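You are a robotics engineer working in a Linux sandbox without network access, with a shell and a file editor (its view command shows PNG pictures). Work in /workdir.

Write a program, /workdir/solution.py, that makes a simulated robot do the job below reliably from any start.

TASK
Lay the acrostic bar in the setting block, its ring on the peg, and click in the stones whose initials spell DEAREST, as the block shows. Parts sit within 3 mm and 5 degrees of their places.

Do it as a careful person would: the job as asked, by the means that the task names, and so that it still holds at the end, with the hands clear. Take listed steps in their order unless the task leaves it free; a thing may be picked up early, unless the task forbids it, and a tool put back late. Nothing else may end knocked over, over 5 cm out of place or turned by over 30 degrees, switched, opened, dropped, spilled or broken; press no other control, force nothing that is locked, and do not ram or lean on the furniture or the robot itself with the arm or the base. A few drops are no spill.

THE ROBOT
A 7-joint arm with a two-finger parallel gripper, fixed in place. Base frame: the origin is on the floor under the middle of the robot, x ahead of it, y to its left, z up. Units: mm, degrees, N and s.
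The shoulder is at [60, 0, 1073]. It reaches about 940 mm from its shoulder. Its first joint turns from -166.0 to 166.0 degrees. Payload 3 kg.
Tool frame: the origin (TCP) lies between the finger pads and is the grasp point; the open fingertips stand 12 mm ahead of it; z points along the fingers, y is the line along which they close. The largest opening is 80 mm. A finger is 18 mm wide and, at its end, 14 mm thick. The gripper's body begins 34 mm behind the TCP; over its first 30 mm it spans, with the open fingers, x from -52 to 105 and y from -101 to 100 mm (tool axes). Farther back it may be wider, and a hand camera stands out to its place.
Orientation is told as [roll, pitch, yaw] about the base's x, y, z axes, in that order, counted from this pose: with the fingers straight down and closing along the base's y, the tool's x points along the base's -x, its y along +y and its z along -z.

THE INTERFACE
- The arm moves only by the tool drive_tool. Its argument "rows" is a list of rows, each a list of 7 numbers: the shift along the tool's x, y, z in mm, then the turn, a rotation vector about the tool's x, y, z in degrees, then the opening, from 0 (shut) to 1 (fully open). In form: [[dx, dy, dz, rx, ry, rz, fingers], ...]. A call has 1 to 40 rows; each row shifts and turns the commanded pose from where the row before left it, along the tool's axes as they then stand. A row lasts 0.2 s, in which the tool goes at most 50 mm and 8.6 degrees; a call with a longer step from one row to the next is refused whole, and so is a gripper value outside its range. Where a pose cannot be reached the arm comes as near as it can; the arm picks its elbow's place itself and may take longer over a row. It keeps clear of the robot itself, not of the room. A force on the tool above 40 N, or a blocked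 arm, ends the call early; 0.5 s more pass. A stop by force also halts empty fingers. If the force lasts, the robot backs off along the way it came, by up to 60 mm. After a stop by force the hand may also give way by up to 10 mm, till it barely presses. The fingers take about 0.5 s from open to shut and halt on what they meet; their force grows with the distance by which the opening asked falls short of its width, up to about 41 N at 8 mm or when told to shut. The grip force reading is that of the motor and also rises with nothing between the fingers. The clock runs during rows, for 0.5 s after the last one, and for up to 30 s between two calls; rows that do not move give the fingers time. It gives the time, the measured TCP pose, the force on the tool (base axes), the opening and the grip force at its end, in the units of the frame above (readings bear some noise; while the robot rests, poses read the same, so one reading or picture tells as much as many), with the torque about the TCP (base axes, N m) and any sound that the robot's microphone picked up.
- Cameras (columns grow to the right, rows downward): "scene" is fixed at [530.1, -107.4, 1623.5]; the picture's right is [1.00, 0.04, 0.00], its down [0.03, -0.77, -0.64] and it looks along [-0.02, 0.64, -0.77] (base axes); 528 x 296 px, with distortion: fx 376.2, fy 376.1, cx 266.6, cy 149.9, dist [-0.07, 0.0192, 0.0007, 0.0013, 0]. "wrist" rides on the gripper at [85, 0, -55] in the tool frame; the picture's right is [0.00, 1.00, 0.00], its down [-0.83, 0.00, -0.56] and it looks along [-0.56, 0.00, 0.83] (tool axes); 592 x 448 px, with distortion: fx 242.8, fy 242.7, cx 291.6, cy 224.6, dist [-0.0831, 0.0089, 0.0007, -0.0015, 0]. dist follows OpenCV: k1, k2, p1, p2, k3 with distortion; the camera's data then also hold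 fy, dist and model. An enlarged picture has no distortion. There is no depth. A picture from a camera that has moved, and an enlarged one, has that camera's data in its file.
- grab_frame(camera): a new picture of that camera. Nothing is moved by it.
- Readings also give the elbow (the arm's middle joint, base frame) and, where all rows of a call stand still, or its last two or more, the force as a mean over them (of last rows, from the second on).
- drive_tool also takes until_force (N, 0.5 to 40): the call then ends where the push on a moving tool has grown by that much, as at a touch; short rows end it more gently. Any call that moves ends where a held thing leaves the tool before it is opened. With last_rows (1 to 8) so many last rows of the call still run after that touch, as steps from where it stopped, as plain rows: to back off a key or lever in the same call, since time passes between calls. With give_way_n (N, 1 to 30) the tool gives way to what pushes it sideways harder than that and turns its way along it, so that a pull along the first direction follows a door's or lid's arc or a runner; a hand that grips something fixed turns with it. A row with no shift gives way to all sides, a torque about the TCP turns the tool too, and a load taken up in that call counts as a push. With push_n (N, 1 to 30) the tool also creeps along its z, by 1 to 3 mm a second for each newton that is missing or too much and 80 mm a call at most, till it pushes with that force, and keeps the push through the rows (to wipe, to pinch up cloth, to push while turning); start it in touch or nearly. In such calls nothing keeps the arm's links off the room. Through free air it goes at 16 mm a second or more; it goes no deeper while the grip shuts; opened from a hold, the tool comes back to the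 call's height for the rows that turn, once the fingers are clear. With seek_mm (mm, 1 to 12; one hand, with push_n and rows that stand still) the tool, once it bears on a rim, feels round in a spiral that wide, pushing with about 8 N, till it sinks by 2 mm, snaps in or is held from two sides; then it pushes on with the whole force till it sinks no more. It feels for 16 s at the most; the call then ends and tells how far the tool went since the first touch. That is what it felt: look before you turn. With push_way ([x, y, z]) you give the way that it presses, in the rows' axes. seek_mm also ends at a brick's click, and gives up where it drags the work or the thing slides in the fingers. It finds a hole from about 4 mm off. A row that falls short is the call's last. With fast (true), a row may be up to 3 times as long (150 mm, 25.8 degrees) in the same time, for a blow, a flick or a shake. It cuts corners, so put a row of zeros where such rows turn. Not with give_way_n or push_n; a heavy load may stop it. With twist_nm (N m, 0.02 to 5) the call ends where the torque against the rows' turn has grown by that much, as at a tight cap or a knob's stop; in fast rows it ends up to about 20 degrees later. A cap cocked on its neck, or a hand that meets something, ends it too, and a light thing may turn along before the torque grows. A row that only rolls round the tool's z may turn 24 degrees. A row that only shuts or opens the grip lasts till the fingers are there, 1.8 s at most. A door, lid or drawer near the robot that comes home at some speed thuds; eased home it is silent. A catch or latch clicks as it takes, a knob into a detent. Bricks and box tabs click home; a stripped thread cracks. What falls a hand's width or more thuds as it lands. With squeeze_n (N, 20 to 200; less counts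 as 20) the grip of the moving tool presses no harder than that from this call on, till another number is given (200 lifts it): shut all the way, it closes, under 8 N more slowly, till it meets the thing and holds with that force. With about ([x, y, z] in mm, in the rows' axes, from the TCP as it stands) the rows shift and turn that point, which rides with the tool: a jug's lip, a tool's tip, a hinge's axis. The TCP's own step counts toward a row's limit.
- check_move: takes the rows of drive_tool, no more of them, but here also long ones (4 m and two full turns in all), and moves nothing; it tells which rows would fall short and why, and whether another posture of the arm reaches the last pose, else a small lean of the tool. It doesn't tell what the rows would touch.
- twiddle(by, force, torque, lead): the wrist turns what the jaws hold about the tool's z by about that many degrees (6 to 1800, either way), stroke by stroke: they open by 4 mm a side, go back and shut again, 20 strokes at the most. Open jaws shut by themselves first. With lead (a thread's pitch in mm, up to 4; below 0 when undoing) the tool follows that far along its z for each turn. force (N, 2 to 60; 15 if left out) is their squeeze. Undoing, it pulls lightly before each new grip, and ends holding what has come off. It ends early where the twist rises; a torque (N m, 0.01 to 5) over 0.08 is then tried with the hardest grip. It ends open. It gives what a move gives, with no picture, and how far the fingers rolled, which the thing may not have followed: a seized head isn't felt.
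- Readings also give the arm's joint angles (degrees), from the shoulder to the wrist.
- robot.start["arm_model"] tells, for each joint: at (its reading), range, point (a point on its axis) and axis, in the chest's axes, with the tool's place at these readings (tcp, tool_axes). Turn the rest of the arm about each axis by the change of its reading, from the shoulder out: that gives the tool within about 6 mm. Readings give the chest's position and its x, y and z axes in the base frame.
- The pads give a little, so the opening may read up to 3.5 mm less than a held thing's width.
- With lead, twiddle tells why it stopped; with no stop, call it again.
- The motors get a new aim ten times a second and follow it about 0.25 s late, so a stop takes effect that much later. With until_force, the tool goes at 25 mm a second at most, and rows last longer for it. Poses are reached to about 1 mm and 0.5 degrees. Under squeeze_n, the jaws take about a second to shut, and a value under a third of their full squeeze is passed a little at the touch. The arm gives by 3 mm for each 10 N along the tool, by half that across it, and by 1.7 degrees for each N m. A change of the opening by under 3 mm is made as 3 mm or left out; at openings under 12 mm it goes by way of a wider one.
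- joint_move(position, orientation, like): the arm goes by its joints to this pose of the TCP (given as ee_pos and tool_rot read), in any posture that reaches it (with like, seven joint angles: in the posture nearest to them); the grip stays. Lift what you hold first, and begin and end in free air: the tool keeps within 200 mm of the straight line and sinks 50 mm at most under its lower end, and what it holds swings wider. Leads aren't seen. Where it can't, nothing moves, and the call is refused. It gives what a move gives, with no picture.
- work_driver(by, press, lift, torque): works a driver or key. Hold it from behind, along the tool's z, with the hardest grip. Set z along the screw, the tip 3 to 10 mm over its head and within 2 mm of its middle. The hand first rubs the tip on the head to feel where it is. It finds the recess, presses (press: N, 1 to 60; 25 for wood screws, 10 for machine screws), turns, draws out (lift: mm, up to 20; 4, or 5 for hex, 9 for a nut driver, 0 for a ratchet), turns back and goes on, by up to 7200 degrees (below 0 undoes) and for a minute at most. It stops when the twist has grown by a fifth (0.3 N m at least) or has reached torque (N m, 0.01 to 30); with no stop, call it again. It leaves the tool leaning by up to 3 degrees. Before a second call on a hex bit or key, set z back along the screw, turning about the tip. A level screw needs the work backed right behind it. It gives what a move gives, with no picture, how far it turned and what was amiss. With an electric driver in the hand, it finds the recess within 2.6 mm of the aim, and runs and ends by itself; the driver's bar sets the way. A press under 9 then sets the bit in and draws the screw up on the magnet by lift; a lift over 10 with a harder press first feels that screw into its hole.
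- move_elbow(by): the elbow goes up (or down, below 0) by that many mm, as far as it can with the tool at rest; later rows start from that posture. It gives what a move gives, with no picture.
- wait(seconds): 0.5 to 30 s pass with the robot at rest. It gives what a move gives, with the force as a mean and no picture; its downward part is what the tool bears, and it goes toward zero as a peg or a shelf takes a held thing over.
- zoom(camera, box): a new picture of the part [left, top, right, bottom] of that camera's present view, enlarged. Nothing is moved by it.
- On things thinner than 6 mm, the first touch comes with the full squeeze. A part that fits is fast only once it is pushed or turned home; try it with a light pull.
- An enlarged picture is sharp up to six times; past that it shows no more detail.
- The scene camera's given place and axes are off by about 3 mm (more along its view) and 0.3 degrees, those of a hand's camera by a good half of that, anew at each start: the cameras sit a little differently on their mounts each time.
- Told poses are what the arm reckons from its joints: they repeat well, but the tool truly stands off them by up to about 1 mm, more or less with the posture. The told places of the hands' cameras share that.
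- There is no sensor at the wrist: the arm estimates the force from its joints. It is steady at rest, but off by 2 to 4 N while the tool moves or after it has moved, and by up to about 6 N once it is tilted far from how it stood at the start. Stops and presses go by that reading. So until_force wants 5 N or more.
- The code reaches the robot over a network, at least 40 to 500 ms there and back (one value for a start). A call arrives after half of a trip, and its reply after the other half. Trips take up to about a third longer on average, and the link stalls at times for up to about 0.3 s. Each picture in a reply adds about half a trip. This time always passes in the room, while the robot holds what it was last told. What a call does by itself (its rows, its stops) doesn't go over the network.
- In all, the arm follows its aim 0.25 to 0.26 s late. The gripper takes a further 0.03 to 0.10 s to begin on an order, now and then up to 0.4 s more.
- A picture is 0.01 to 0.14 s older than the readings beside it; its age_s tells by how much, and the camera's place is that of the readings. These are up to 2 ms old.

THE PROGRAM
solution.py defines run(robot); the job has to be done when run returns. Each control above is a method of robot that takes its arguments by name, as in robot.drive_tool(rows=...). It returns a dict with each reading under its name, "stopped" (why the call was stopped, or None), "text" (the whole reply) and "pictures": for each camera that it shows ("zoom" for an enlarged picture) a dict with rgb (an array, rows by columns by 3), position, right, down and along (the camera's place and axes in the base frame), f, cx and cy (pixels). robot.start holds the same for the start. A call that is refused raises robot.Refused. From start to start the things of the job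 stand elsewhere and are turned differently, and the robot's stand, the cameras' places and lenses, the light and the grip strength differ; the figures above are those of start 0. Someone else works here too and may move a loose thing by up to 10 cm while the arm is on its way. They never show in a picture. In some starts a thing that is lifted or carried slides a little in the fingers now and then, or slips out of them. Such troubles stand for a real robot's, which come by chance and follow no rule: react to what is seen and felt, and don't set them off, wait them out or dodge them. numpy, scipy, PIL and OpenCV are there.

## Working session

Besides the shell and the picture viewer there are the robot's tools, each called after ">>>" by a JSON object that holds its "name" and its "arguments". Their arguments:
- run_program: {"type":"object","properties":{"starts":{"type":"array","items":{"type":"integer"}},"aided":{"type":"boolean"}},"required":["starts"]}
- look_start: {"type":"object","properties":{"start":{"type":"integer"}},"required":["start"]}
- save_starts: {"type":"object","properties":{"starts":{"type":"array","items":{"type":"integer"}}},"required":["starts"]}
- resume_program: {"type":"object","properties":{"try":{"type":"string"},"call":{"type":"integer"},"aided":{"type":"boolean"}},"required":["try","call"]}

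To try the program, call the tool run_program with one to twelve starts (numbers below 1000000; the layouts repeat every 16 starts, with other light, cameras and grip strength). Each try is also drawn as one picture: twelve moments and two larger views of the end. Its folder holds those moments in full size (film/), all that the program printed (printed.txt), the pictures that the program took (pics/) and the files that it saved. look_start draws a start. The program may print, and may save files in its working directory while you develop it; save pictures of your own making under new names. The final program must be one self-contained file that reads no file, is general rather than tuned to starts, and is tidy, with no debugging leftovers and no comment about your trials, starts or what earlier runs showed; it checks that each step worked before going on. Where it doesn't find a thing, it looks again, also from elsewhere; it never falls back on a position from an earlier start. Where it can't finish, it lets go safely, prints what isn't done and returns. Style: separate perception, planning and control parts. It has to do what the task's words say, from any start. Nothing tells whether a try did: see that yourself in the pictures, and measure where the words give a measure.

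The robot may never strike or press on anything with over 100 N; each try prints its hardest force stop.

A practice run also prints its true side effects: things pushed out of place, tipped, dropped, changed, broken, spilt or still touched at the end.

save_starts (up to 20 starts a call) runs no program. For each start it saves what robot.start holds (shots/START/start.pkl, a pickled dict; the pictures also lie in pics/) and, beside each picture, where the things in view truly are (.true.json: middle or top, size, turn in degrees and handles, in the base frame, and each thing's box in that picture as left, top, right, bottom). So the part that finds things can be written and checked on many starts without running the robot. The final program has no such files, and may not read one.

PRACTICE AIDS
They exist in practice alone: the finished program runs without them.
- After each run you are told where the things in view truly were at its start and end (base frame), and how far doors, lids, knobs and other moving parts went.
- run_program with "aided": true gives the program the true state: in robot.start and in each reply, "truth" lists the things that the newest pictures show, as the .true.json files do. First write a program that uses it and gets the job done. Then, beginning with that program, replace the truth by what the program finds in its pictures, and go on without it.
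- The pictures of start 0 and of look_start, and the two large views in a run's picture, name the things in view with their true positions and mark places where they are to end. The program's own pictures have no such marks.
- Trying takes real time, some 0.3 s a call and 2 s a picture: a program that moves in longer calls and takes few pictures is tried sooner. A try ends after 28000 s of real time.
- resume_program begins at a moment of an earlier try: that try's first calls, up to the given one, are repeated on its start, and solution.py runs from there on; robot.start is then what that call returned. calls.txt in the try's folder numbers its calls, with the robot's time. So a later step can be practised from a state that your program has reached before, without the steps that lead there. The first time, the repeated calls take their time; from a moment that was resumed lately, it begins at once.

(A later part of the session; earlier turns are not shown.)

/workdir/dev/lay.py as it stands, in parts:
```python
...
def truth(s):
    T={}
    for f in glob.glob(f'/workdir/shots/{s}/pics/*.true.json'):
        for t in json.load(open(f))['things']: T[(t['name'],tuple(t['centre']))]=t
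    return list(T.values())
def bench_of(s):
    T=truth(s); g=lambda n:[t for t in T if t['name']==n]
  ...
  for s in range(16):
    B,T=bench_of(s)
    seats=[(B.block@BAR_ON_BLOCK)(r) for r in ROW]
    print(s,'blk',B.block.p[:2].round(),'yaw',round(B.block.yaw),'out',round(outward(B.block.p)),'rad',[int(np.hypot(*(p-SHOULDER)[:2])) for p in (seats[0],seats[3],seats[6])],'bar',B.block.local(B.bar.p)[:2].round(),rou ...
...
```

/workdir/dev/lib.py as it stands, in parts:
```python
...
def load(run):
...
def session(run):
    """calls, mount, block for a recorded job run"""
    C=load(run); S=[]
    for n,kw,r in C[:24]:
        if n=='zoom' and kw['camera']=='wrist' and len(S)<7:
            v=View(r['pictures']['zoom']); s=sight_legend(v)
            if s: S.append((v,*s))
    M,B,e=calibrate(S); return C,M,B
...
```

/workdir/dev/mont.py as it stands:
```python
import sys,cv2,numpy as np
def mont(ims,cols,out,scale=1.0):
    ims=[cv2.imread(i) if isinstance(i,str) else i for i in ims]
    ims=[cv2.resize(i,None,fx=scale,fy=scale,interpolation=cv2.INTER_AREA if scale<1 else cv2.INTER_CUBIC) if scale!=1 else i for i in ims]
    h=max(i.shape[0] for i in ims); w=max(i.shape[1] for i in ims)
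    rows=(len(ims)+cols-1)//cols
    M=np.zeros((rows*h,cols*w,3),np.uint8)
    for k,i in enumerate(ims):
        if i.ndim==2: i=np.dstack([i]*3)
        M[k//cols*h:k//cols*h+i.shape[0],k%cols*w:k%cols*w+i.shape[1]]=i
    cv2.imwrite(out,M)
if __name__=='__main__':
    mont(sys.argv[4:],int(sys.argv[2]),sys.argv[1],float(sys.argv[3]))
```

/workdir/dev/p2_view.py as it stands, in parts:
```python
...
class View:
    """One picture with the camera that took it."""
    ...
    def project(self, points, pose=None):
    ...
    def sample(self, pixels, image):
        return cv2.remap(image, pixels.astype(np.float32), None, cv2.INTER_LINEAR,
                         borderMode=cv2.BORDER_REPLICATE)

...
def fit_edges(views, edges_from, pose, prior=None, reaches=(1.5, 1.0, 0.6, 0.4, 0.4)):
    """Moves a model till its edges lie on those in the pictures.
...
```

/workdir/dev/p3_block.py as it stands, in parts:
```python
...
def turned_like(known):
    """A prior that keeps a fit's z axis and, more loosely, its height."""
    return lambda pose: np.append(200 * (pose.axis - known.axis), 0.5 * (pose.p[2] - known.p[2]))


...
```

```bash
cd /workdir/dev; python3 - <<'EOF'
import re
s=open('lay.py').read()
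s=s.replace("""    T={}
    for f in glob.glob(f'/workdir/shots/{s}/pics/*.true.json'):
        for t in json.load(open(f))['things']: T[(t['name'],tuple(t['centre']))]=t
""","""    T={}
    for d in os.listdir('/workdir/shots'):
      if int(d)%16==s:
        for f in glob.glob(f'/workdir/shots/{d}/pics/*.true.json'):
          for t in json.load(open(f))['things']: T[(t['name'],tuple(t['centre']))]=t
""")
s=s.replace("""    B,T=bench_of(s)
    seats""","""    try: B,T=bench_of(s)
    except IndexError: print(s,[t['name'] for t in truth(s)]); continue
    seats""")
open('lay.py','w').write(s)
EOF
python3 lay.py
```

```text
0 ['acrostic bar', 'sapphire stone', 'emerald stone', 'ruby stone', 'topaz stone', 'diamond stone', 'emerald stone', 'amethyst stone', 'sapphire stone', 'ruby stone', 'diamond stone', 'amethyst stone']
1 blk [606. 534.] yaw -45 out 44 rad [796, 794, 799] bar [-11. -52.] -1
    [('sap', -31, -159, 604, 0), ('eme', 133, -38, 739, 0), ('rub', -210, 38, 826, 0), ('top', 186, 26, 813, 0), ('dia', 232, -130, 677, 0), ('eme', 205, -74, 721, 0), ('ame', 94, -170, 602, 180), ('jet', -110, -118, 653, 0), ('cor', 71, -118, 650, 0), ('eme', 205, -75, 721, 0)]
2 ['acrostic bar', 'sapphire stone', 'emerald stone', 'ruby stone', 'topaz stone', 'diamond stone', 'emerald stone', 'amethyst stone', 'coral stone', 'stone stand', 'bar rest', 'jet stone']
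3 blk [676. 534.] yaw -45 out 41 rad [844, 846, 854] bar [ 19. -73.] 1
    [('sap', -227, -89, 742, 0), ('eme', -172, -30, 791, 0), ('rub', -22, -167, 647, 0), ('top', -143, -75, 743, 0), ('dia', -212, -152, 678, 0), ('eme', 131, -55, 781, 0), ('ame', 246, -44, 827, 0), ('jet', -109, -117, 697, 0), ('cor', 71, -118, 707, 0)]
4 ['acrostic bar', 'sapphire stone', 'emerald stone', 'ruby stone', 'topaz stone', 'diamond stone', 'emerald stone', 'amethyst stone', 'coral stone']
5 blk [570. 428.] yaw -45 out 40 rad [694, 697, 706] bar [ 16. -49.] 1
    [('sap', -131, -34, 632, 0), ('eme', 173, 26, 727, 0), ('rub', 237, -14, 713, 0), ('top', -222, -34, 650, 0), ('dia', -271, -106, 595, 0), ('eme', 263, -103, 645, 0), ('ame', 140, -77, 618, 0), ('jet', -109, -117, 548, 0), ('cor', 71, -118, 560, 0)]
6 blk [676. 463.] yaw -45 out 37 rad [795, 802, 814] bar [-22. -72.] 2
    [('sap', -157, -5, 759, 0), ('eme', 51, -150, 633, 46), ('rub', -156, -56, 707, 0), ('top', -217, 55, 824, 0), ('dia', 217, 7, 835, 0), ('eme', 94, -51, 739, 0), ('ame', 216, -113, 726, 0), ('jet', -109, -117, 645, 0), ('cor', 70, -117, 669, 0), ('rub', -157, -56, 708, 0), ('dia', 215, 7, 834, 0)]
7 ['acrostic bar', 'sapphire stone', 'emerald stone', 'ruby stone', 'topaz stone', 'diamond stone', 'emerald stone', 'amethyst stone']
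8 blk [535. 605.] yaw -45 out 52 rad [809, 799, 795] bar [ -0. -46.] -1
    [('sap', -256, -105, 744, 0), ('eme', -231, -148, 694, 0), ('rub', 213, -8, 764, 0), ('top', 164, -59, 707, 0), ('dia', -191, 0, 813, 0), ('eme', 17, -174, 593, 0), ('ame', -216, -60, 767, 0), ('cor', 71, -118, 645, 0), ('jet', -108, -118, 675, 0)]
9 ['acrostic bar', 'sapphire stone', 'emerald stone', 'ruby stone', 'topaz stone', 'diamond stone', 'emerald stone', 'amethyst stone', 'jet stone', 'stone stand', 'coral stone', 'bar rest', 'sapphire stone', 'ruby stone', 'topaz stone', 'diamond stone', 'emerald stone', 'amethyst stone']
10 blk [535. 464.] yaw -45 out 44 rad [697, 695, 699] bar [ 60. -66.] -1
    [('sap', 256, -61, 657, 0), ('eme', 191, -132, 567, 0), ('rub', -166, -37, 646, 0), ('top', -189, 25, 712, 0), ('dia', -38, -167, 497, 0), ('eme', 204, -80, 621, 0), ('ame', 178, -169, 528, 0), ('jet', -108, -118, 555, 0), ('cor', 71, -118, 551, 0), ('rub', -168, -37, 646, 0), ('ame', 177, -169, 528, 0)]
11 ['acrostic bar', 'sapphire stone', 'emerald stone', 'ruby stone', 'topaz stone', 'diamond stone', 'emerald stone', 'amethyst stone', 'jet stone', 'stone stand', 'coral stone', 'bar rest']
12 blk [ 806. -151.] yaw -90 out -11 rad [781, 792, 809] bar [ 12. -52.] 2
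    [('sap', -262, -67, 688, 0), ('eme', 145, -17, 786, 0), ('rub', -2, -180, 585, 0), ('top', -215, 13, 761, 0), ('dia', 189, -80, 747, 0), ('eme', -162, -30, 716, 0), ('ame', 122, -155, 651, 0), ('jet', -109, -118, 629, 0), ('sap', -263, -67, 688, 0), ('eme', 144, -17, 786, 0), ('eme', -163, -30, 716, 0), ('cor', 71, -118, 666, 0)]
13 blk [500. 569.] yaw -45 out 52 rad [760, 749, 744] bar [-62. -45.] 1
    [('sap', -48, -159, 571, 0), ('eme', 198, -43, 678, 0), ('rub', 51, -159, 555, 0), ('top', -216, -15, 763, 0), ('dia', -227, -110, 681, 0), ('eme', 225, 27, 752, 0), ('ame', 157, 1, 717, 0), ('cor', 70, -117, 596, 0), ('jet', -110, -118, 628, 0), ('top', -217, -14, 763, 0), ('eme', 224, 26, 751, 0), ('ame', 157, 0, 716, 0)]
14 blk [535. 534.] yaw -45 out 48 rad [752, 745, 745] bar [ -8. -58.] -1
    [('sap', 224, -128, 613, 0), ('eme', -19, -169, 547, 0), ('rub', 199, 0, 730, 0), ('top', 277, -32, 720, 0), ('dia', 198, 38, 767, 0), ('eme', -164, -60, 684, 0), ('ame', 220, -70, 667, 0), ('cor', 71, -118, 596, 0), ('jet', -109, -117, 614, 0)]
15 blk [535. 534.] yaw -45 out 48 rad [752, 745, 745] bar [  4. -50.] -2
    [('sap', 121, -82, 635, 132), ('eme', -209, -63, 697, 0), ('rub', -161, -77, 667, 0), ('top', 165, -22, 701, 0), ('dia', -289, -62, 730, 0), ('eme', 202, -111, 622, 0), ('ame', 85, -172, 543, 0), ('cor', 71, -118, 596, 0), ('dia', -289, -63, 729, 0), ('eme', 201, -111, 622, 0), ('jet', -109, -117, 614, 0)]
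```

```bash
cd /workdir; grep -n -A14 'bar hover' runs/010_start163/out.txt | cut -c1-220 | head -60; grep -n -B8 -A12 'bar release' runs/010_start163/out.txt | cut -c1-220 | head -60; ls runs/010_start163/pics | head -80
```

```text
37:bar hover [630.83, 475.96, 774.68] -43.95 0.18 0.71
38- #34 2 {'until_force': 8.0} [626.3, 479.5, 801.1] [0.0, 0.3, -44.0] w 38.4 0.1 F [-0.2, 0.2, 0.7] t 42.7 
39- #35 3 {'until_force': 8.0} [626.8, 480.7, 792.1] [0.2, 0.0, -43.7] w 38.4 0.1 F [0.0, 0.4, 2.1] t 43.9 
40- #36 3 {'until_force': 8.0} [626.5, 480.6, 785.1] [0.2, 0.0, -43.7] w 38.4 0.0 F [1.1, 0.7, 0.9] t 45.1 
41- #37 2  [626.4, 480.7, 785.1] [0.2, 0.0, -44.2] w 23.5 29.7 F [1.4, 0.7, 1.2] t 46.4 
42- #38 7  [688.9, 562.5, 819.6] [15.9, 0.0, -45.0] w 23.5 29.9 F [-1.4, 0.3, -0.7] t 48.4 
43- #39 zoom
44-bar held [-15.72, -0.7, 8.12] [-15.49, -0.3, 7.45] [-0.15, -0.0, 0.28] 0.71
45- #40 2 {'until_force': 8.0} [690.8, 562.5, 812.4] [15.9, 0.0, -45.1] w 23.5 29.7 F [-1.3, 1.0, 0.5] t 49.8 
46- #41 zoom
47-bar held [-15.13, -0.01, 7.11] [-15.72, -0.7, 8.12] [0.02, 0.09, -0.07] 0.72
48- #42 2 {'until_force': 8.0} [689.7, 562.9, 804.0] [16.3, -0.3, -45.1] w 23.5 29.7 F [-0.3, 0.5, 0.1] t 51.1 
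49- #43 3 {'until_force': 8.0} [689.9, 562.0, 799.1] [15.9, -0.5, -45.0] w 23.5 30.0 F [-1.6, 0.1, 0.2] t 52.4 
50-bar release [-45.12, -0.24, 16.01] 709.8 1.55
51- #44 2  [689.8, 562.1, 798.8] [15.9, -0.5, -44.9] w 28.6 0.1 F [-0.9, 0.5, -0.1] t 53.4 
42- #38 7  [688.9, 562.5, 819.6] [15.9, 0.0, -45.0] w 23.5 29.9 F [-1.4, 0.3, -0.7] t 48.4 
43- #39 zoom
44-bar held [-15.72, -0.7, 8.12] [-15.49, -0.3, 7.45] [-0.15, -0.0, 0.28] 0.71
45- #40 2 {'until_force': 8.0} [690.8, 562.5, 812.4] [15.9, 0.0, -45.1] w 23.5 29.7 F [-1.3, 1.0, 0.5] t 49.8 
46- #41 zoom
47-bar held [-15.13, -0.01, 7.11] [-15.72, -0.7, 8.12] [0.02, 0.09, -0.07] 0.72
48- #42 2 {'until_force': 8.0} [689.7, 562.9, 804.0] [16.3, -0.3, -45.1] w 23.5 29.7 F [-0.3, 0.5, 0.1] t 51.1 
49- #43 3 {'until_force': 8.0} [689.9, 562.0, 799.1] [15.9, -0.5, -45.0] w 23.5 30.0 F [-1.6, 0.1, 0.2] t 52.4 
50:bar release [-45.12, -0.24, 16.01] 709.8 1.55
51- #44 2  [689.8, 562.1, 798.8] [15.9, -0.5, -44.9] w 28.6 0.1 F [-0.9, 0.5, -0.1] t 53.4 
52- #45 4  [689.2, 562.0, 822.1] [15.9, -0.5, -44.9] w 28.6 0.0 F [-0.9, 1.4, -2.0] t 54.8 
53- #46 18  [667.1, 520.7, 870.6] [0.3, -0.3, 45.0] w 80.1 0.0 F [0.0, 1.0, -1.5] t 59.1 
54- #47 zoom
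55-check bar [[-0.17, -0.77, 1.53], [-0.21, 2.88, 1.53]] 9.08 0.69 0.85 [-0.05, 0.1, 0.23] ('acros', [696.0, 560.0, 783.0], 9, -44.0)
56- #48 30  [682.2, 534.9, 866.0] [0.4, 24.6, -134.9] w 80.1 0.1 F [-0.3, -0.2, 0.3] t 66.0 
57- #49 zoom
58-check bar [[-0.05, -0.26, 1.49], [-0.07, 2.42, 1.66]] 8.7 0.75 0.81 [-0.51, 0.04, 0.13] ('acros', [696.0, 560.0, 783.0], 9, -44.0)
59-SETBACK the bar does not lie in its bed
60- #50 30  [668.2, 519.6, 870.3] [0.2, 0.0, 44.8] w 80.1 0.1 F [-0.7, -0.2, -1.2] t 73.0 
61- #51 zoom
62-study bar [696.02, 560.06, 783.94] -43.87 8.36 0.7 ('acros', [696.0, 560.0, 783.0], 9, -44.0)
000_scene.json
000_scene.png
000_wrist.json
000_wrist.png
001_zoom.json
001_zoom.png
002_zoom.json
002_zoom.png
003_zoom.json
003_zoom.png
006_zoom.json
006_zoom.png
008_zoom.json
008_zoom.png
010_zoom.json
010_zoom.png
013_zoom.json
013_zoom.png
015_zoom.json
015_zoom.png
018_zoom.json
018_zoom.png
020_zoom.json
020_zoom.png
023_zoom.json
023_zoom.png
024_zoom.json
024_zoom.png
026_zoom.json
026_zoom.png
027_zoom.json
027_zoom.png
029_zoom.json
029_zoom.png
030_zoom.json
030_zoom.png
033_zoom.json
033_zoom.png
034_zoom.json
034_zoom.png
037_zoom.json
037_zoom.png
039_zoom.json
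039_zoom.png
047_zoom.json
047_zoom.png
049_zoom.json
049_zoom.png
056_zoom.json
056_zoom.png
059_zoom.json
059_zoom.png
062_zoom.json
062_zoom.png
064_zoom.json
064_zoom.png
066_zoom.json
066_zoom.png
068_zoom.json
068_zoom.png
071_zoom.json
071_zoom.png
073_zoom.json
073_zoom.png
075_zoom.json
075_zoom.png
```

```bash
cd /workdir/dev; python3 - <<'EOF'
from lib import *
C=load('010_start163')
ims=[C[i][2]['pictures']['zoom']['rgb'][:,:,::-1] for i in (39,41,47,49)]
print([i.shape for i in ims])
mont(ims,2,'/workdir/tmp/m.png',1.3)
for i in (42,43,44): print(C[i][1]); print(C[i][2]['text'])
EOF
```

```text
[(450, 592, 3), (450, 592, 3), (450, 592, 3), (450, 592, 3)]
{'rows': [[0.2671399553198057, -1.4390202352683445, 3.6719449474509247, -0.05278874127557504, -0.11639214599604432, -0.02245319578942122, 0.0], [0.2751619044516218, -1.442296212241672, 3.670066791332488, -0.052767416432890096, -0.11637139332264951, -0.022560486620758425, 0.0]], 'until_force': 8.0}
t: 51.1
ee_pos: [689.7, 562.9, 804.0]
tool_rot: [16.3, -0.3, -45.1]
wrist_force: [-0.3, 0.5, 0.1]
moment: [-0.3, -0.04, 0.1]
width: 23.5
grasp_force: 29.7
joint angles: [50.4, 73.7, -18.3, 46.0, 23.0, 46.5, 78.8]
elbow: [287.3, 234.0, 1087.2]
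joints allow a turn about the tool's z of: [40.0, -300.0]
chest position: [-0.0, 0.0, 1072.9]
chest axes: [[1.0, 0.0, 0.0], [0.0, 1.0, 0.0], [0.0, 0.0, 1.0]]
{'rows': [[-0.16390943810745284, -0.6867328516332236, 2.040629853640098, 0.09816855382344546, 0.018495824575989056, 0.0125763197272571, 0.0], [-0.1647187099320746, -0.6831994814035625, 2.041750407907216, 0.09816599235965341, 0.018517334142953985, 0.012544634421311075, 0.0], [-0.16552795654143893, -0.6796642017334307, 2.0428645528928655, 0.09816343089141218, 0.01853878969273895, 0.012512911413080653, 0.0]], 'until_force': 8.0}
t: 52.4
ee_pos: [689.9, 562.0, 799.1]
tool_rot: [15.9, -0.5, -45.0]
wrist_force: [-1.6, 0.1, 0.2]
moment: [-0.2, -0.14, 0.24]
width: 23.5
grasp_force: 30.0
joint angles: [50.2, 74.6, -18.3, 45.0, 22.8, 46.9, 79.0]
elbow: [288.1, 233.0, 1082.2]
joints allow a turn about the tool's z of: [40.0, -300.0]
chest position: [-0.0, 0.0, 1072.9]
chest axes: [[1.0, 0.0, 0.0], [0.0, 1.0, 0.0], [0.0, 0.0, 1.0]]
{'rows': [[0.0, 0.0, 0.0, 0.0, 0.0, 0.0, 0.3625], [0.0, 0.0, 0.0, 0.0, 0.0, 0.0, 0.3625]]}
t: 53.4
ee_pos: [689.8, 562.1, 798.8]
tool_rot: [15.9, -0.5, -44.9]
wrist_force: [-0.9, 0.5, -0.1]
mean force: [-0.99, 0.5, -0.02]
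moment: [-0.2, -0.23, 0.14]
width: 28.6
grasp_force: 0.1
joint angles: [50.2, 74.6, -18.3, 45.1, 22.8, 46.9, 78.9]
elbow: [288.1, 233.0, 1082.2]
joints allow a turn about the tool's z of: [40.0, -300.0]
chest position: [-0.0, 0.0, 1072.9]
chest axes: [[1.0, 0.0, 0.0], [0.0, 1.0, 0.0], [0.0, 0.0, 1.0]]
```

View /workdir/tmp/m.png

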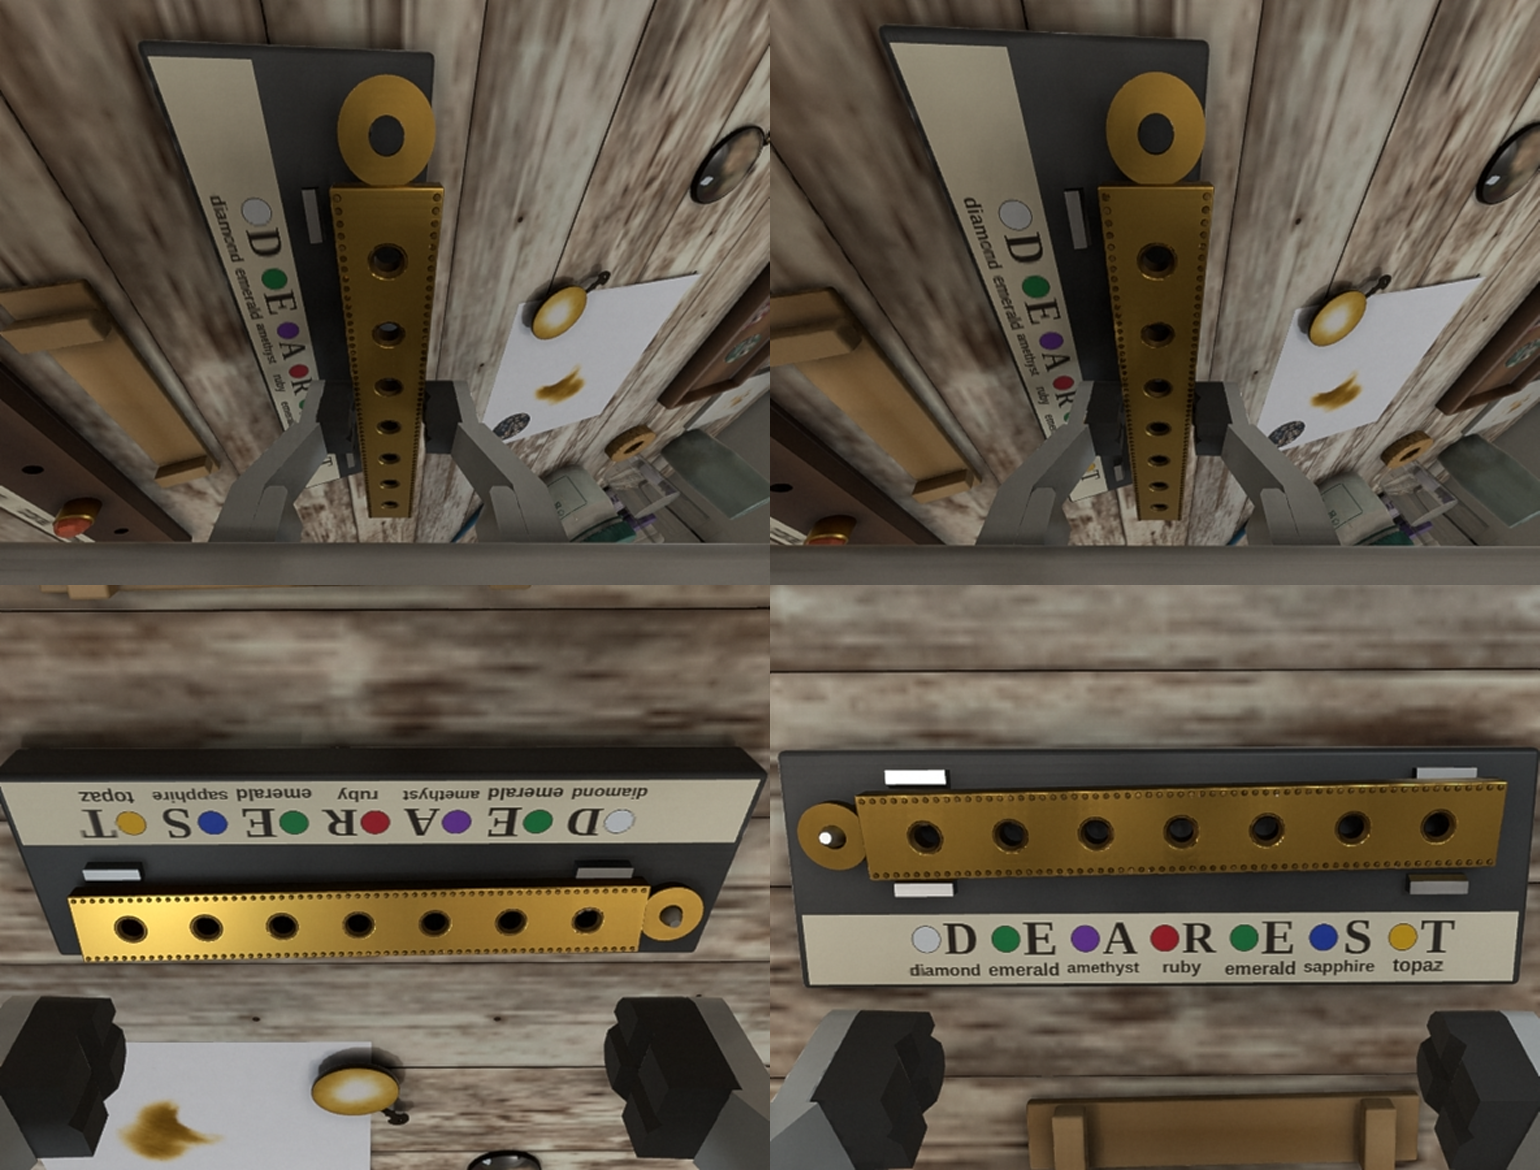

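```bash
cd /workdir/dev; python3 - <<'EOF'
from lib import *
C,M,B=session('010_start163')
ims=[]
for i in (49,47):
    v=View(C[i][2]['pictures']['zoom'],M)
    blk,s=fit_edges([v],legend_edges,B,turned_like(B))
    for z,x0 in ((5,-105),(5,55)):
        xs=np.arange(x0,x0+55,0.1); ys=np.arange(52,10,-0.1)
        X,Y=np.meshgrid(xs,ys); Pt=blk(np.stack([X,Y,0*X+z],-1))
        im=v.sample(v.project(Pt),v.rgb)[:,:,::-1].copy()
        for y in range(15,51,5): cv2.line(im,(0,int((52-y)*10)),(im.shape[1],int((52-y)*10)),(0,255,0),1); cv2.putText(im,str(y),(0,int((52-y)*10)),0,0.4,(0,255,255))
        ims.append(im)
mont(ims,2,'/workdir/tmp/m.png',1.0)
EOF
```

```text
(no output)
```

View /workdir/tmp/m.png

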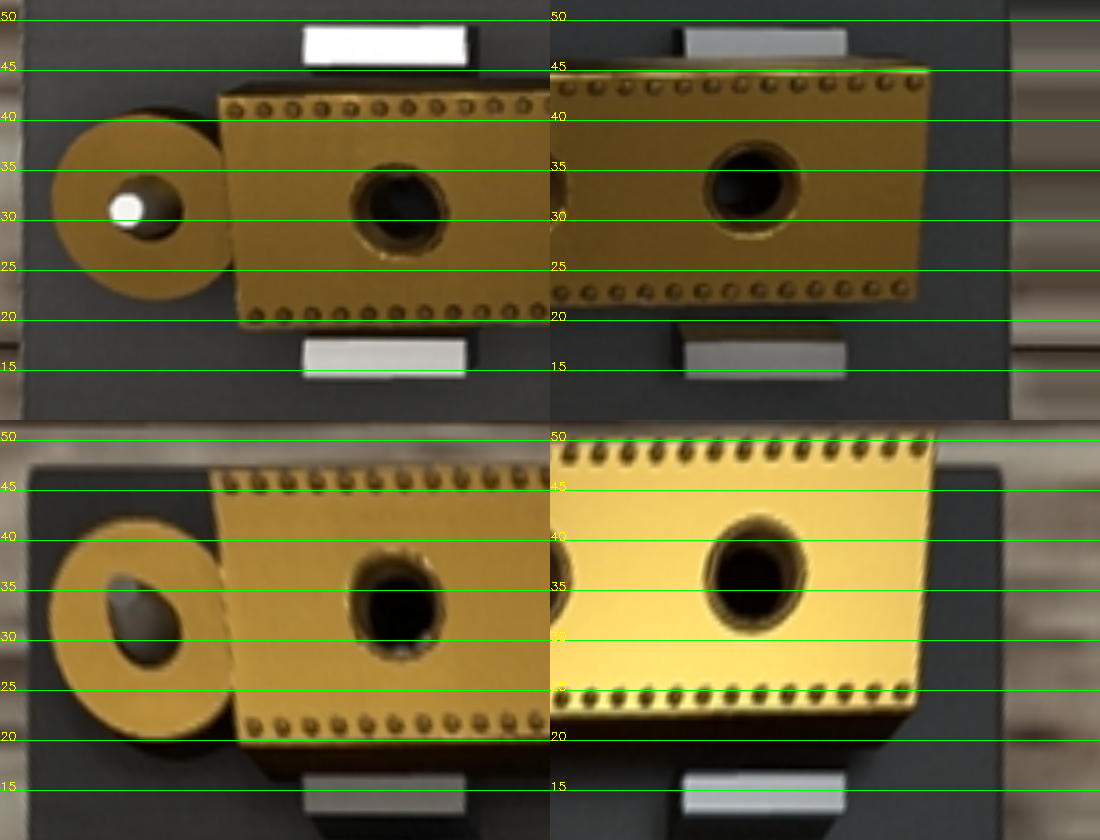

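```bash
cd /workdir; for r in 009_start0 010_start161 010_start166 010_start172; do echo $r; grep -E '^(entered|set\?|bar local|check bar)' runs/$r/out.txt | cut -c1-150 | head -16; done; grep -A7 'bar local' runs/010_start166/out.txt | cut -c1-200 | head -40
```

```text
009_start0
check bar [[0.05, -0.67, -0.75], [0.05, 0.07, -0.94]] 0.69 0.77 0.85 [0.01, 0.08, 0.09] ('acros', [625.0, 558.0, 781.0], 0, -45.0)
bar local [-0.08, 0.23, -0.01] 0.44 [180.21, 10.0, 0.0] 689.68
entered [0.71, 0.3, 1.81]
set? [0.41, 0.29, -0.19] 2.78 0.66 ('diamo', [583.0, 601.0, 788.0], 0, -165.0)
bar local [0.11, 0.28, -0.01] 0.43 [160.21, 20.0, 0.0] 688.16
entered [0.06, 0.65, 1.83]
set? [0.24, 0.61, 0.08] 2.5 0.69 ('emera', [599.0, 585.0, 788.0], 0, 150.0)
bar local [0.3, 0.28, -0.02] 0.44 [165.21, 15.0, 0.0] 687.18
entered [0.97, 1.24, 1.26]
set? [0.74, 0.86, -0.17] 2.45 0.66 ('ameth', [616.0, 569.0, 788.0], 0, 54.0)
bar local [0.29, 0.38, -0.01] 0.26 [160.21, 15.0, 0.0] 689.82
entered [-0.14, -0.01, 1.75]
set? [0.35, 0.67, -0.11] 3.04 0.7 ('ruby ', [632.0, 552.0, 788.0], 0, 148.0)
bar local [0.06, 0.4, -0.0] 0.48 [160.21, 15.0, 0.0] 689.39
entered [0.54, 0.91, 1.48]
set? [0.94, 1.18, -0.07] 2.67 0.71 ('emera', [649.0, 537.0, 788.0], 0, 100.0)
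010_start161
check bar [[0.4, -0.24, -1.03], [0.4, -0.07, -0.54]] 0.18 0.78 0.8 [-0.21, 0.02, -0.02] ('acros', [625.0, 558.0, 781.0], 0, -45.0)
bar local [-0.04, 0.09, -0.01] 0.44 [180.13, 10.0, 0.0] 689.74
entered [0.22, 0.17, 1.14]
set? [0.33, 0.1, -0.17] 2.55 0.64 ('diamo', [583.0, 601.0, 788.0], 0, -69.0)
bar local [0.14, 0.67, -0.02] 0.36 [165.13, 15.0, 0.0] 688.95
entered [0.45, 0.53, 0.99]
set? [0.21, 0.61, 0.1] 2.81 0.68 ('emera', [600.0, 585.0, 788.0], 0, -91.0)
bar local [0.26, 0.62, -0.02] 0.49 [165.13, 15.0, 0.0] 687.18
entered [0.64, 0.39, 2.02]
set? [0.1, 1.0, 0.16] 2.84 0.68 ('ameth', [616.0, 569.0, 788.0], 0, -90.0)
bar local [0.48, 0.36, -0.02] 0.38 [155.13, 20.0, 0.0] 689.55
entered [0.39, 0.81, 1.87]
set? [0.68, 0.97, -0.08] 2.66 0.64 ('ruby ', [633.0, 553.0, 788.0], 0, 143.0)
bar local [0.16, 0.1, -0.01] 0.07 [160.13, 15.0, 0.0] 689.31
entered [0.39, 0.49, 1.62]
set? [0.51, 0.5, -0.03] 2.74 0.69 ('emera', [649.0, 536.0, 788.0], 0, 12.0)
010_start166
check bar [[0.37, -0.73, -0.28], [0.38, 0.08, -0.84]] 0.57 0.81 0.58 [-0.17, -0.18, -0.09] ('acros', [696.0, 488.0, 781.0], 0, -45.0)
bar local [0.26, 0.46, -0.01] 0.44 [155.29, 25.0, 0.0] 683.6
entered [0.38, 0.35, 1.33]
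set? [0.7, 0.53, -0.21] 2.81 0.58 ('diamo', [654.0, 530.0, 788.0], 0, 103.0)
bar local [0.33, 0.63, -0.01] 0.43 [150.29, 30.0, 0.0] 686.9
entered [0.16, 0.85, 0.97]
set? [0.85, 0.58, -0.04] 2.16 0.67 ('emera', [670.0, 514.0, 788.0], 0, 118.0)
bar local [0.51, 0.63, -0.03] 0.37 [165.29, 15.0, 0.0] 687.22
entered [0.48, 0.14, 1.19]
set? [1.26, 0.81, -0.52] 2.63 0.64 ('ameth', [687.0, 498.0, 788.0], 0, 44.0)
bar local [0.24, 0.2, -0.01] 0.1 [165.29, 15.0, 0.0] 689.19
entered [0.38, 0.02, 1.22]
set? [0.76, 0.89, -0.03] 2.16 0.66 ('ruby ', [703.0, 482.0, 788.0], 0, -53.0)
bar local [0.25, 0.26, -0.01] 0.15 [160.29, 20.0, 0.0] 687.73
entered [0.49, 0.2, 1.6]
set? [0.19, 0.36, 0.02] 2.16 0.65 ('emera', [719.0, 465.0, 788.0], 0, -81.0)
010_start172
check bar [[0.25, -0.56, -0.72], [0.25, 0.8, -0.79]] 0.1 0.75 0.88 [0.01, 0.31, 0.27] ('acros', [837.0, -147.0, 781.0], 0, -90.0)
bar local [-0.06, 0.11, -0.0] 0.41 [110.31, 5.0, -0.0] 688.76
entered [1.39, 0.27, 1.74]
set? [0.65, -0.04, 0.05] 2.76 0.59 ('diamo', [838.0, -88.0, 788.0], 0, -103.0)
bar local [0.45, 0.3, 0.01] 0.42 [100.31, 10.0, -0.0] 689.89
entered [0.91, 0.02, 1.42]
set? [1.57, 0.13, -0.02] 2.7 0.66 ('emera', [839.0, -110.0, 788.0], 0, 42.0)
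bar local [0.48, 0.04, -0.0] 0.24 [100.31, 15.0, 0.0] 688.51
entered [0.6, -0.22, 1.83]
set? [1.11, 0.35, 0.09] 2.94 0.68 ('ameth', [838.0, -133.0, 788.0], 0, 84.0)
bar local [0.24, 0.29, 0.0] 0.34 [115.31, 10.0, 0.0] 688.41
entered [1.06, -0.25, 1.78]
set? [0.93, 0.12, 0.01] 2.65 0.66 ('ruby ', [838.0, -156.0, 788.0], 0, -170.0)
bar local [0.6, 0.31, -0.0] 0.44 [110.31, 15.0, 0.0] 687.79
entered [0.56, -0.21, 0.9]
set? [1.12, 0.2, -0.04] 2.47 0.69 ('emera', [839.0, -179.0, 788.0], 0, 158.0)
bar local [0.26, 0.46, -0.01] 0.44 [155.29, 25.0, 0.0] 683.6
 #57 3 {'until_force': 8.0} [653.1, 529.9, 806.9] [-0.1, 25.1, 155.2] w 13.8 25.1 F [-0.7, -1.5, -1.5] t 87.5 
 #58 11 {'until_force': 8.0} [653.6, 530.3, 801.8] [-0.1, 24.7, 155.2] w 13.8 24.7 F [-0.1, -1.5, -1.0] t 90.1 ["stopped in row 9: the force on the tool changed by as much as was asked; the commanded 
entered [0.38, 0.35, 1.33]
 #59 26 {'until_force': 27.0} [654.3, 530.2, 799.6] [0.1, 24.9, 155.3] w 13.8 25.4 F [-2.5, -1.4, -0.4] t 93.8 ['heard: snap', "stopped in row 15: the force on the tool changed by as much as was asked
 #60 2  [653.7, 529.7, 799.7] [0.1, 24.9, 155.3] w 18.9 0.1 F [-1.3, 0.0, -0.8] t 95.2 
 #61 4  [653.7, 529.4, 823.8] [0.1, 24.9, 155.3] w 18.9 0.1 F [-1.1, -0.7, -1.1] t 96.7 
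 #62 zoom
--
bar local [0.33, 0.63, -0.01] 0.43 [150.29, 30.0, 0.0] 686.9
 #76 3 {'until_force': 8.0} [668.9, 514.0, 807.4] [0.0, 30.1, 150.1] w 13.8 24.5 F [-1.2, -1.3, -0.8] t 123.3 
 #77 12 {'until_force': 8.0} [668.6, 515.5, 801.3] [-0.3, 30.2, 150.0] w 13.8 24.6 F [-0.8, -1.9, 0.0] t 126.1 ["stopped in row 10: the force on the tool changed by as much as was asked; the commanded
entered [0.16, 0.85, 0.97]
 #78 26 {'until_force': 27.0} [668.8, 514.9, 799.1] [-0.2, 30.2, 150.0] w 13.8 24.8 F [-1.8, -2.2, -2.6] t 129.5 ['heard: snap', "stopped in row 13: the force on the tool changed by as much as was ask
 #79 2  [668.7, 514.1, 799.1] [-0.3, 30.3, 150.0] w 18.9 0.1 F [-0.5, -0.7, -0.2] t 130.8 
 #80 4  [668.3, 514.1, 822.9] [-0.3, 30.2, 150.0] w 18.9 0.0 F [-0.6, 0.2, -3.3] t 132.4 
 #81 zoom
--
bar local [0.51, 0.63, -0.03] 0.37 [165.29, 15.0, 0.0] 687.22
 #93 2 {'until_force': 8.0} [687.2, 497.1, 807.6] [0.0, 15.0, 165.5] w 13.8 24.7 F [-0.3, -1.2, -1.4] t 150.6 
 #94 12 {'until_force': 8.0} [687.6, 497.6, 800.8] [-0.1, 15.0, 165.0] w 13.8 25.0 F [-0.3, -0.4, 0.8] t 153.3 ["stopped in row 10: the force on the tool changed by as much as was asked; the commanded
entered [0.48, 0.14, 1.19]
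 #95 26 {'until_force': 27.0} [687.8, 498.0, 799.1] [0.0, 15.1, 165.0] w 13.8 25.0 F [-1.6, -0.8, 1.5] t 157.0 ['heard: snap', "stopped in row 15: the force on the tool changed by as much as was asked
 #96 2  [687.4, 496.9, 798.2] [0.0, 15.0, 165.0] w 18.9 0.0 F [0.2, -0.8, -0.3] t 158.3 
 #97 4  [686.8, 497.2, 822.6] [0.0, 15.0, 165.0] w 18.9 0.1 F [-0.7, 0.0, -2.9] t 159.8 
 #98 zoom
--
bar local [0.24, 0.2, -0.01] 0.1 [165.29, 15.0, 0.0] 689.19
 #110 3 {'until_force': 8.0} [703.8, 481.2, 806.7] [0.1, 14.6, 165.6] w 13.8 25.1 F [-0.1, -1.9, -1.4] t 176.9 
 #111 12 {'until_force': 8.0} [703.6, 480.6, 800.6] [-0.6, 14.9, 165.4] w 13.8 25.7 F [-0.6, -0.6, -0.4] t 179.5 ["stopped in row 9: the force on the tool changed by as much as was asked; the commande
entered [0.38, 0.02, 1.22]
 #112 26 {'until_force': 27.0} [704.4, 481.5, 799.1] [-0.6, 15.1, 164.9] w 13.8 25.2 F [-2.9, -2.1, 3.1] t 183.2 ['heard: snap', "stopped in row 15: the force on the tool changed by as much as was ask
 #113 2  [703.5, 480.3, 798.4] [-0.1, 14.9, 165.1] w 18.9 0.1 F [-0.5, -0.2, 0.2] t 184.5 
 #114 4  [703.4, 480.3, 822.2] [-0.2, 14.9, 165.0] w 18.9 0.1 F [-0.8, 0.2, -0.4] t 186.1 
 #115 zoom
--
bar local [0.25, 0.26, -0.01] 0.15 [160.29, 20.0, 0.0] 687.73
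 #125 3 {'until_force': 8.0} [719.5, 464.1, 806.2] [-0.2, 20.0, 160.1] w 13.3 25.4 F [-0.1, -2.0, 0.8] t 200.6 
 #126 11 {'until_force': 8.0} [719.8, 464.6, 801.7] [0.0, 20.0, 160.2] w 13.3 24.6 F [-1.2, -1.5, 0.4] t 203.1 ["stopped in row 9: the force on the tool changed by as much as was asked; the commanded 
entered [0.49, 0.2, 1.6]
```

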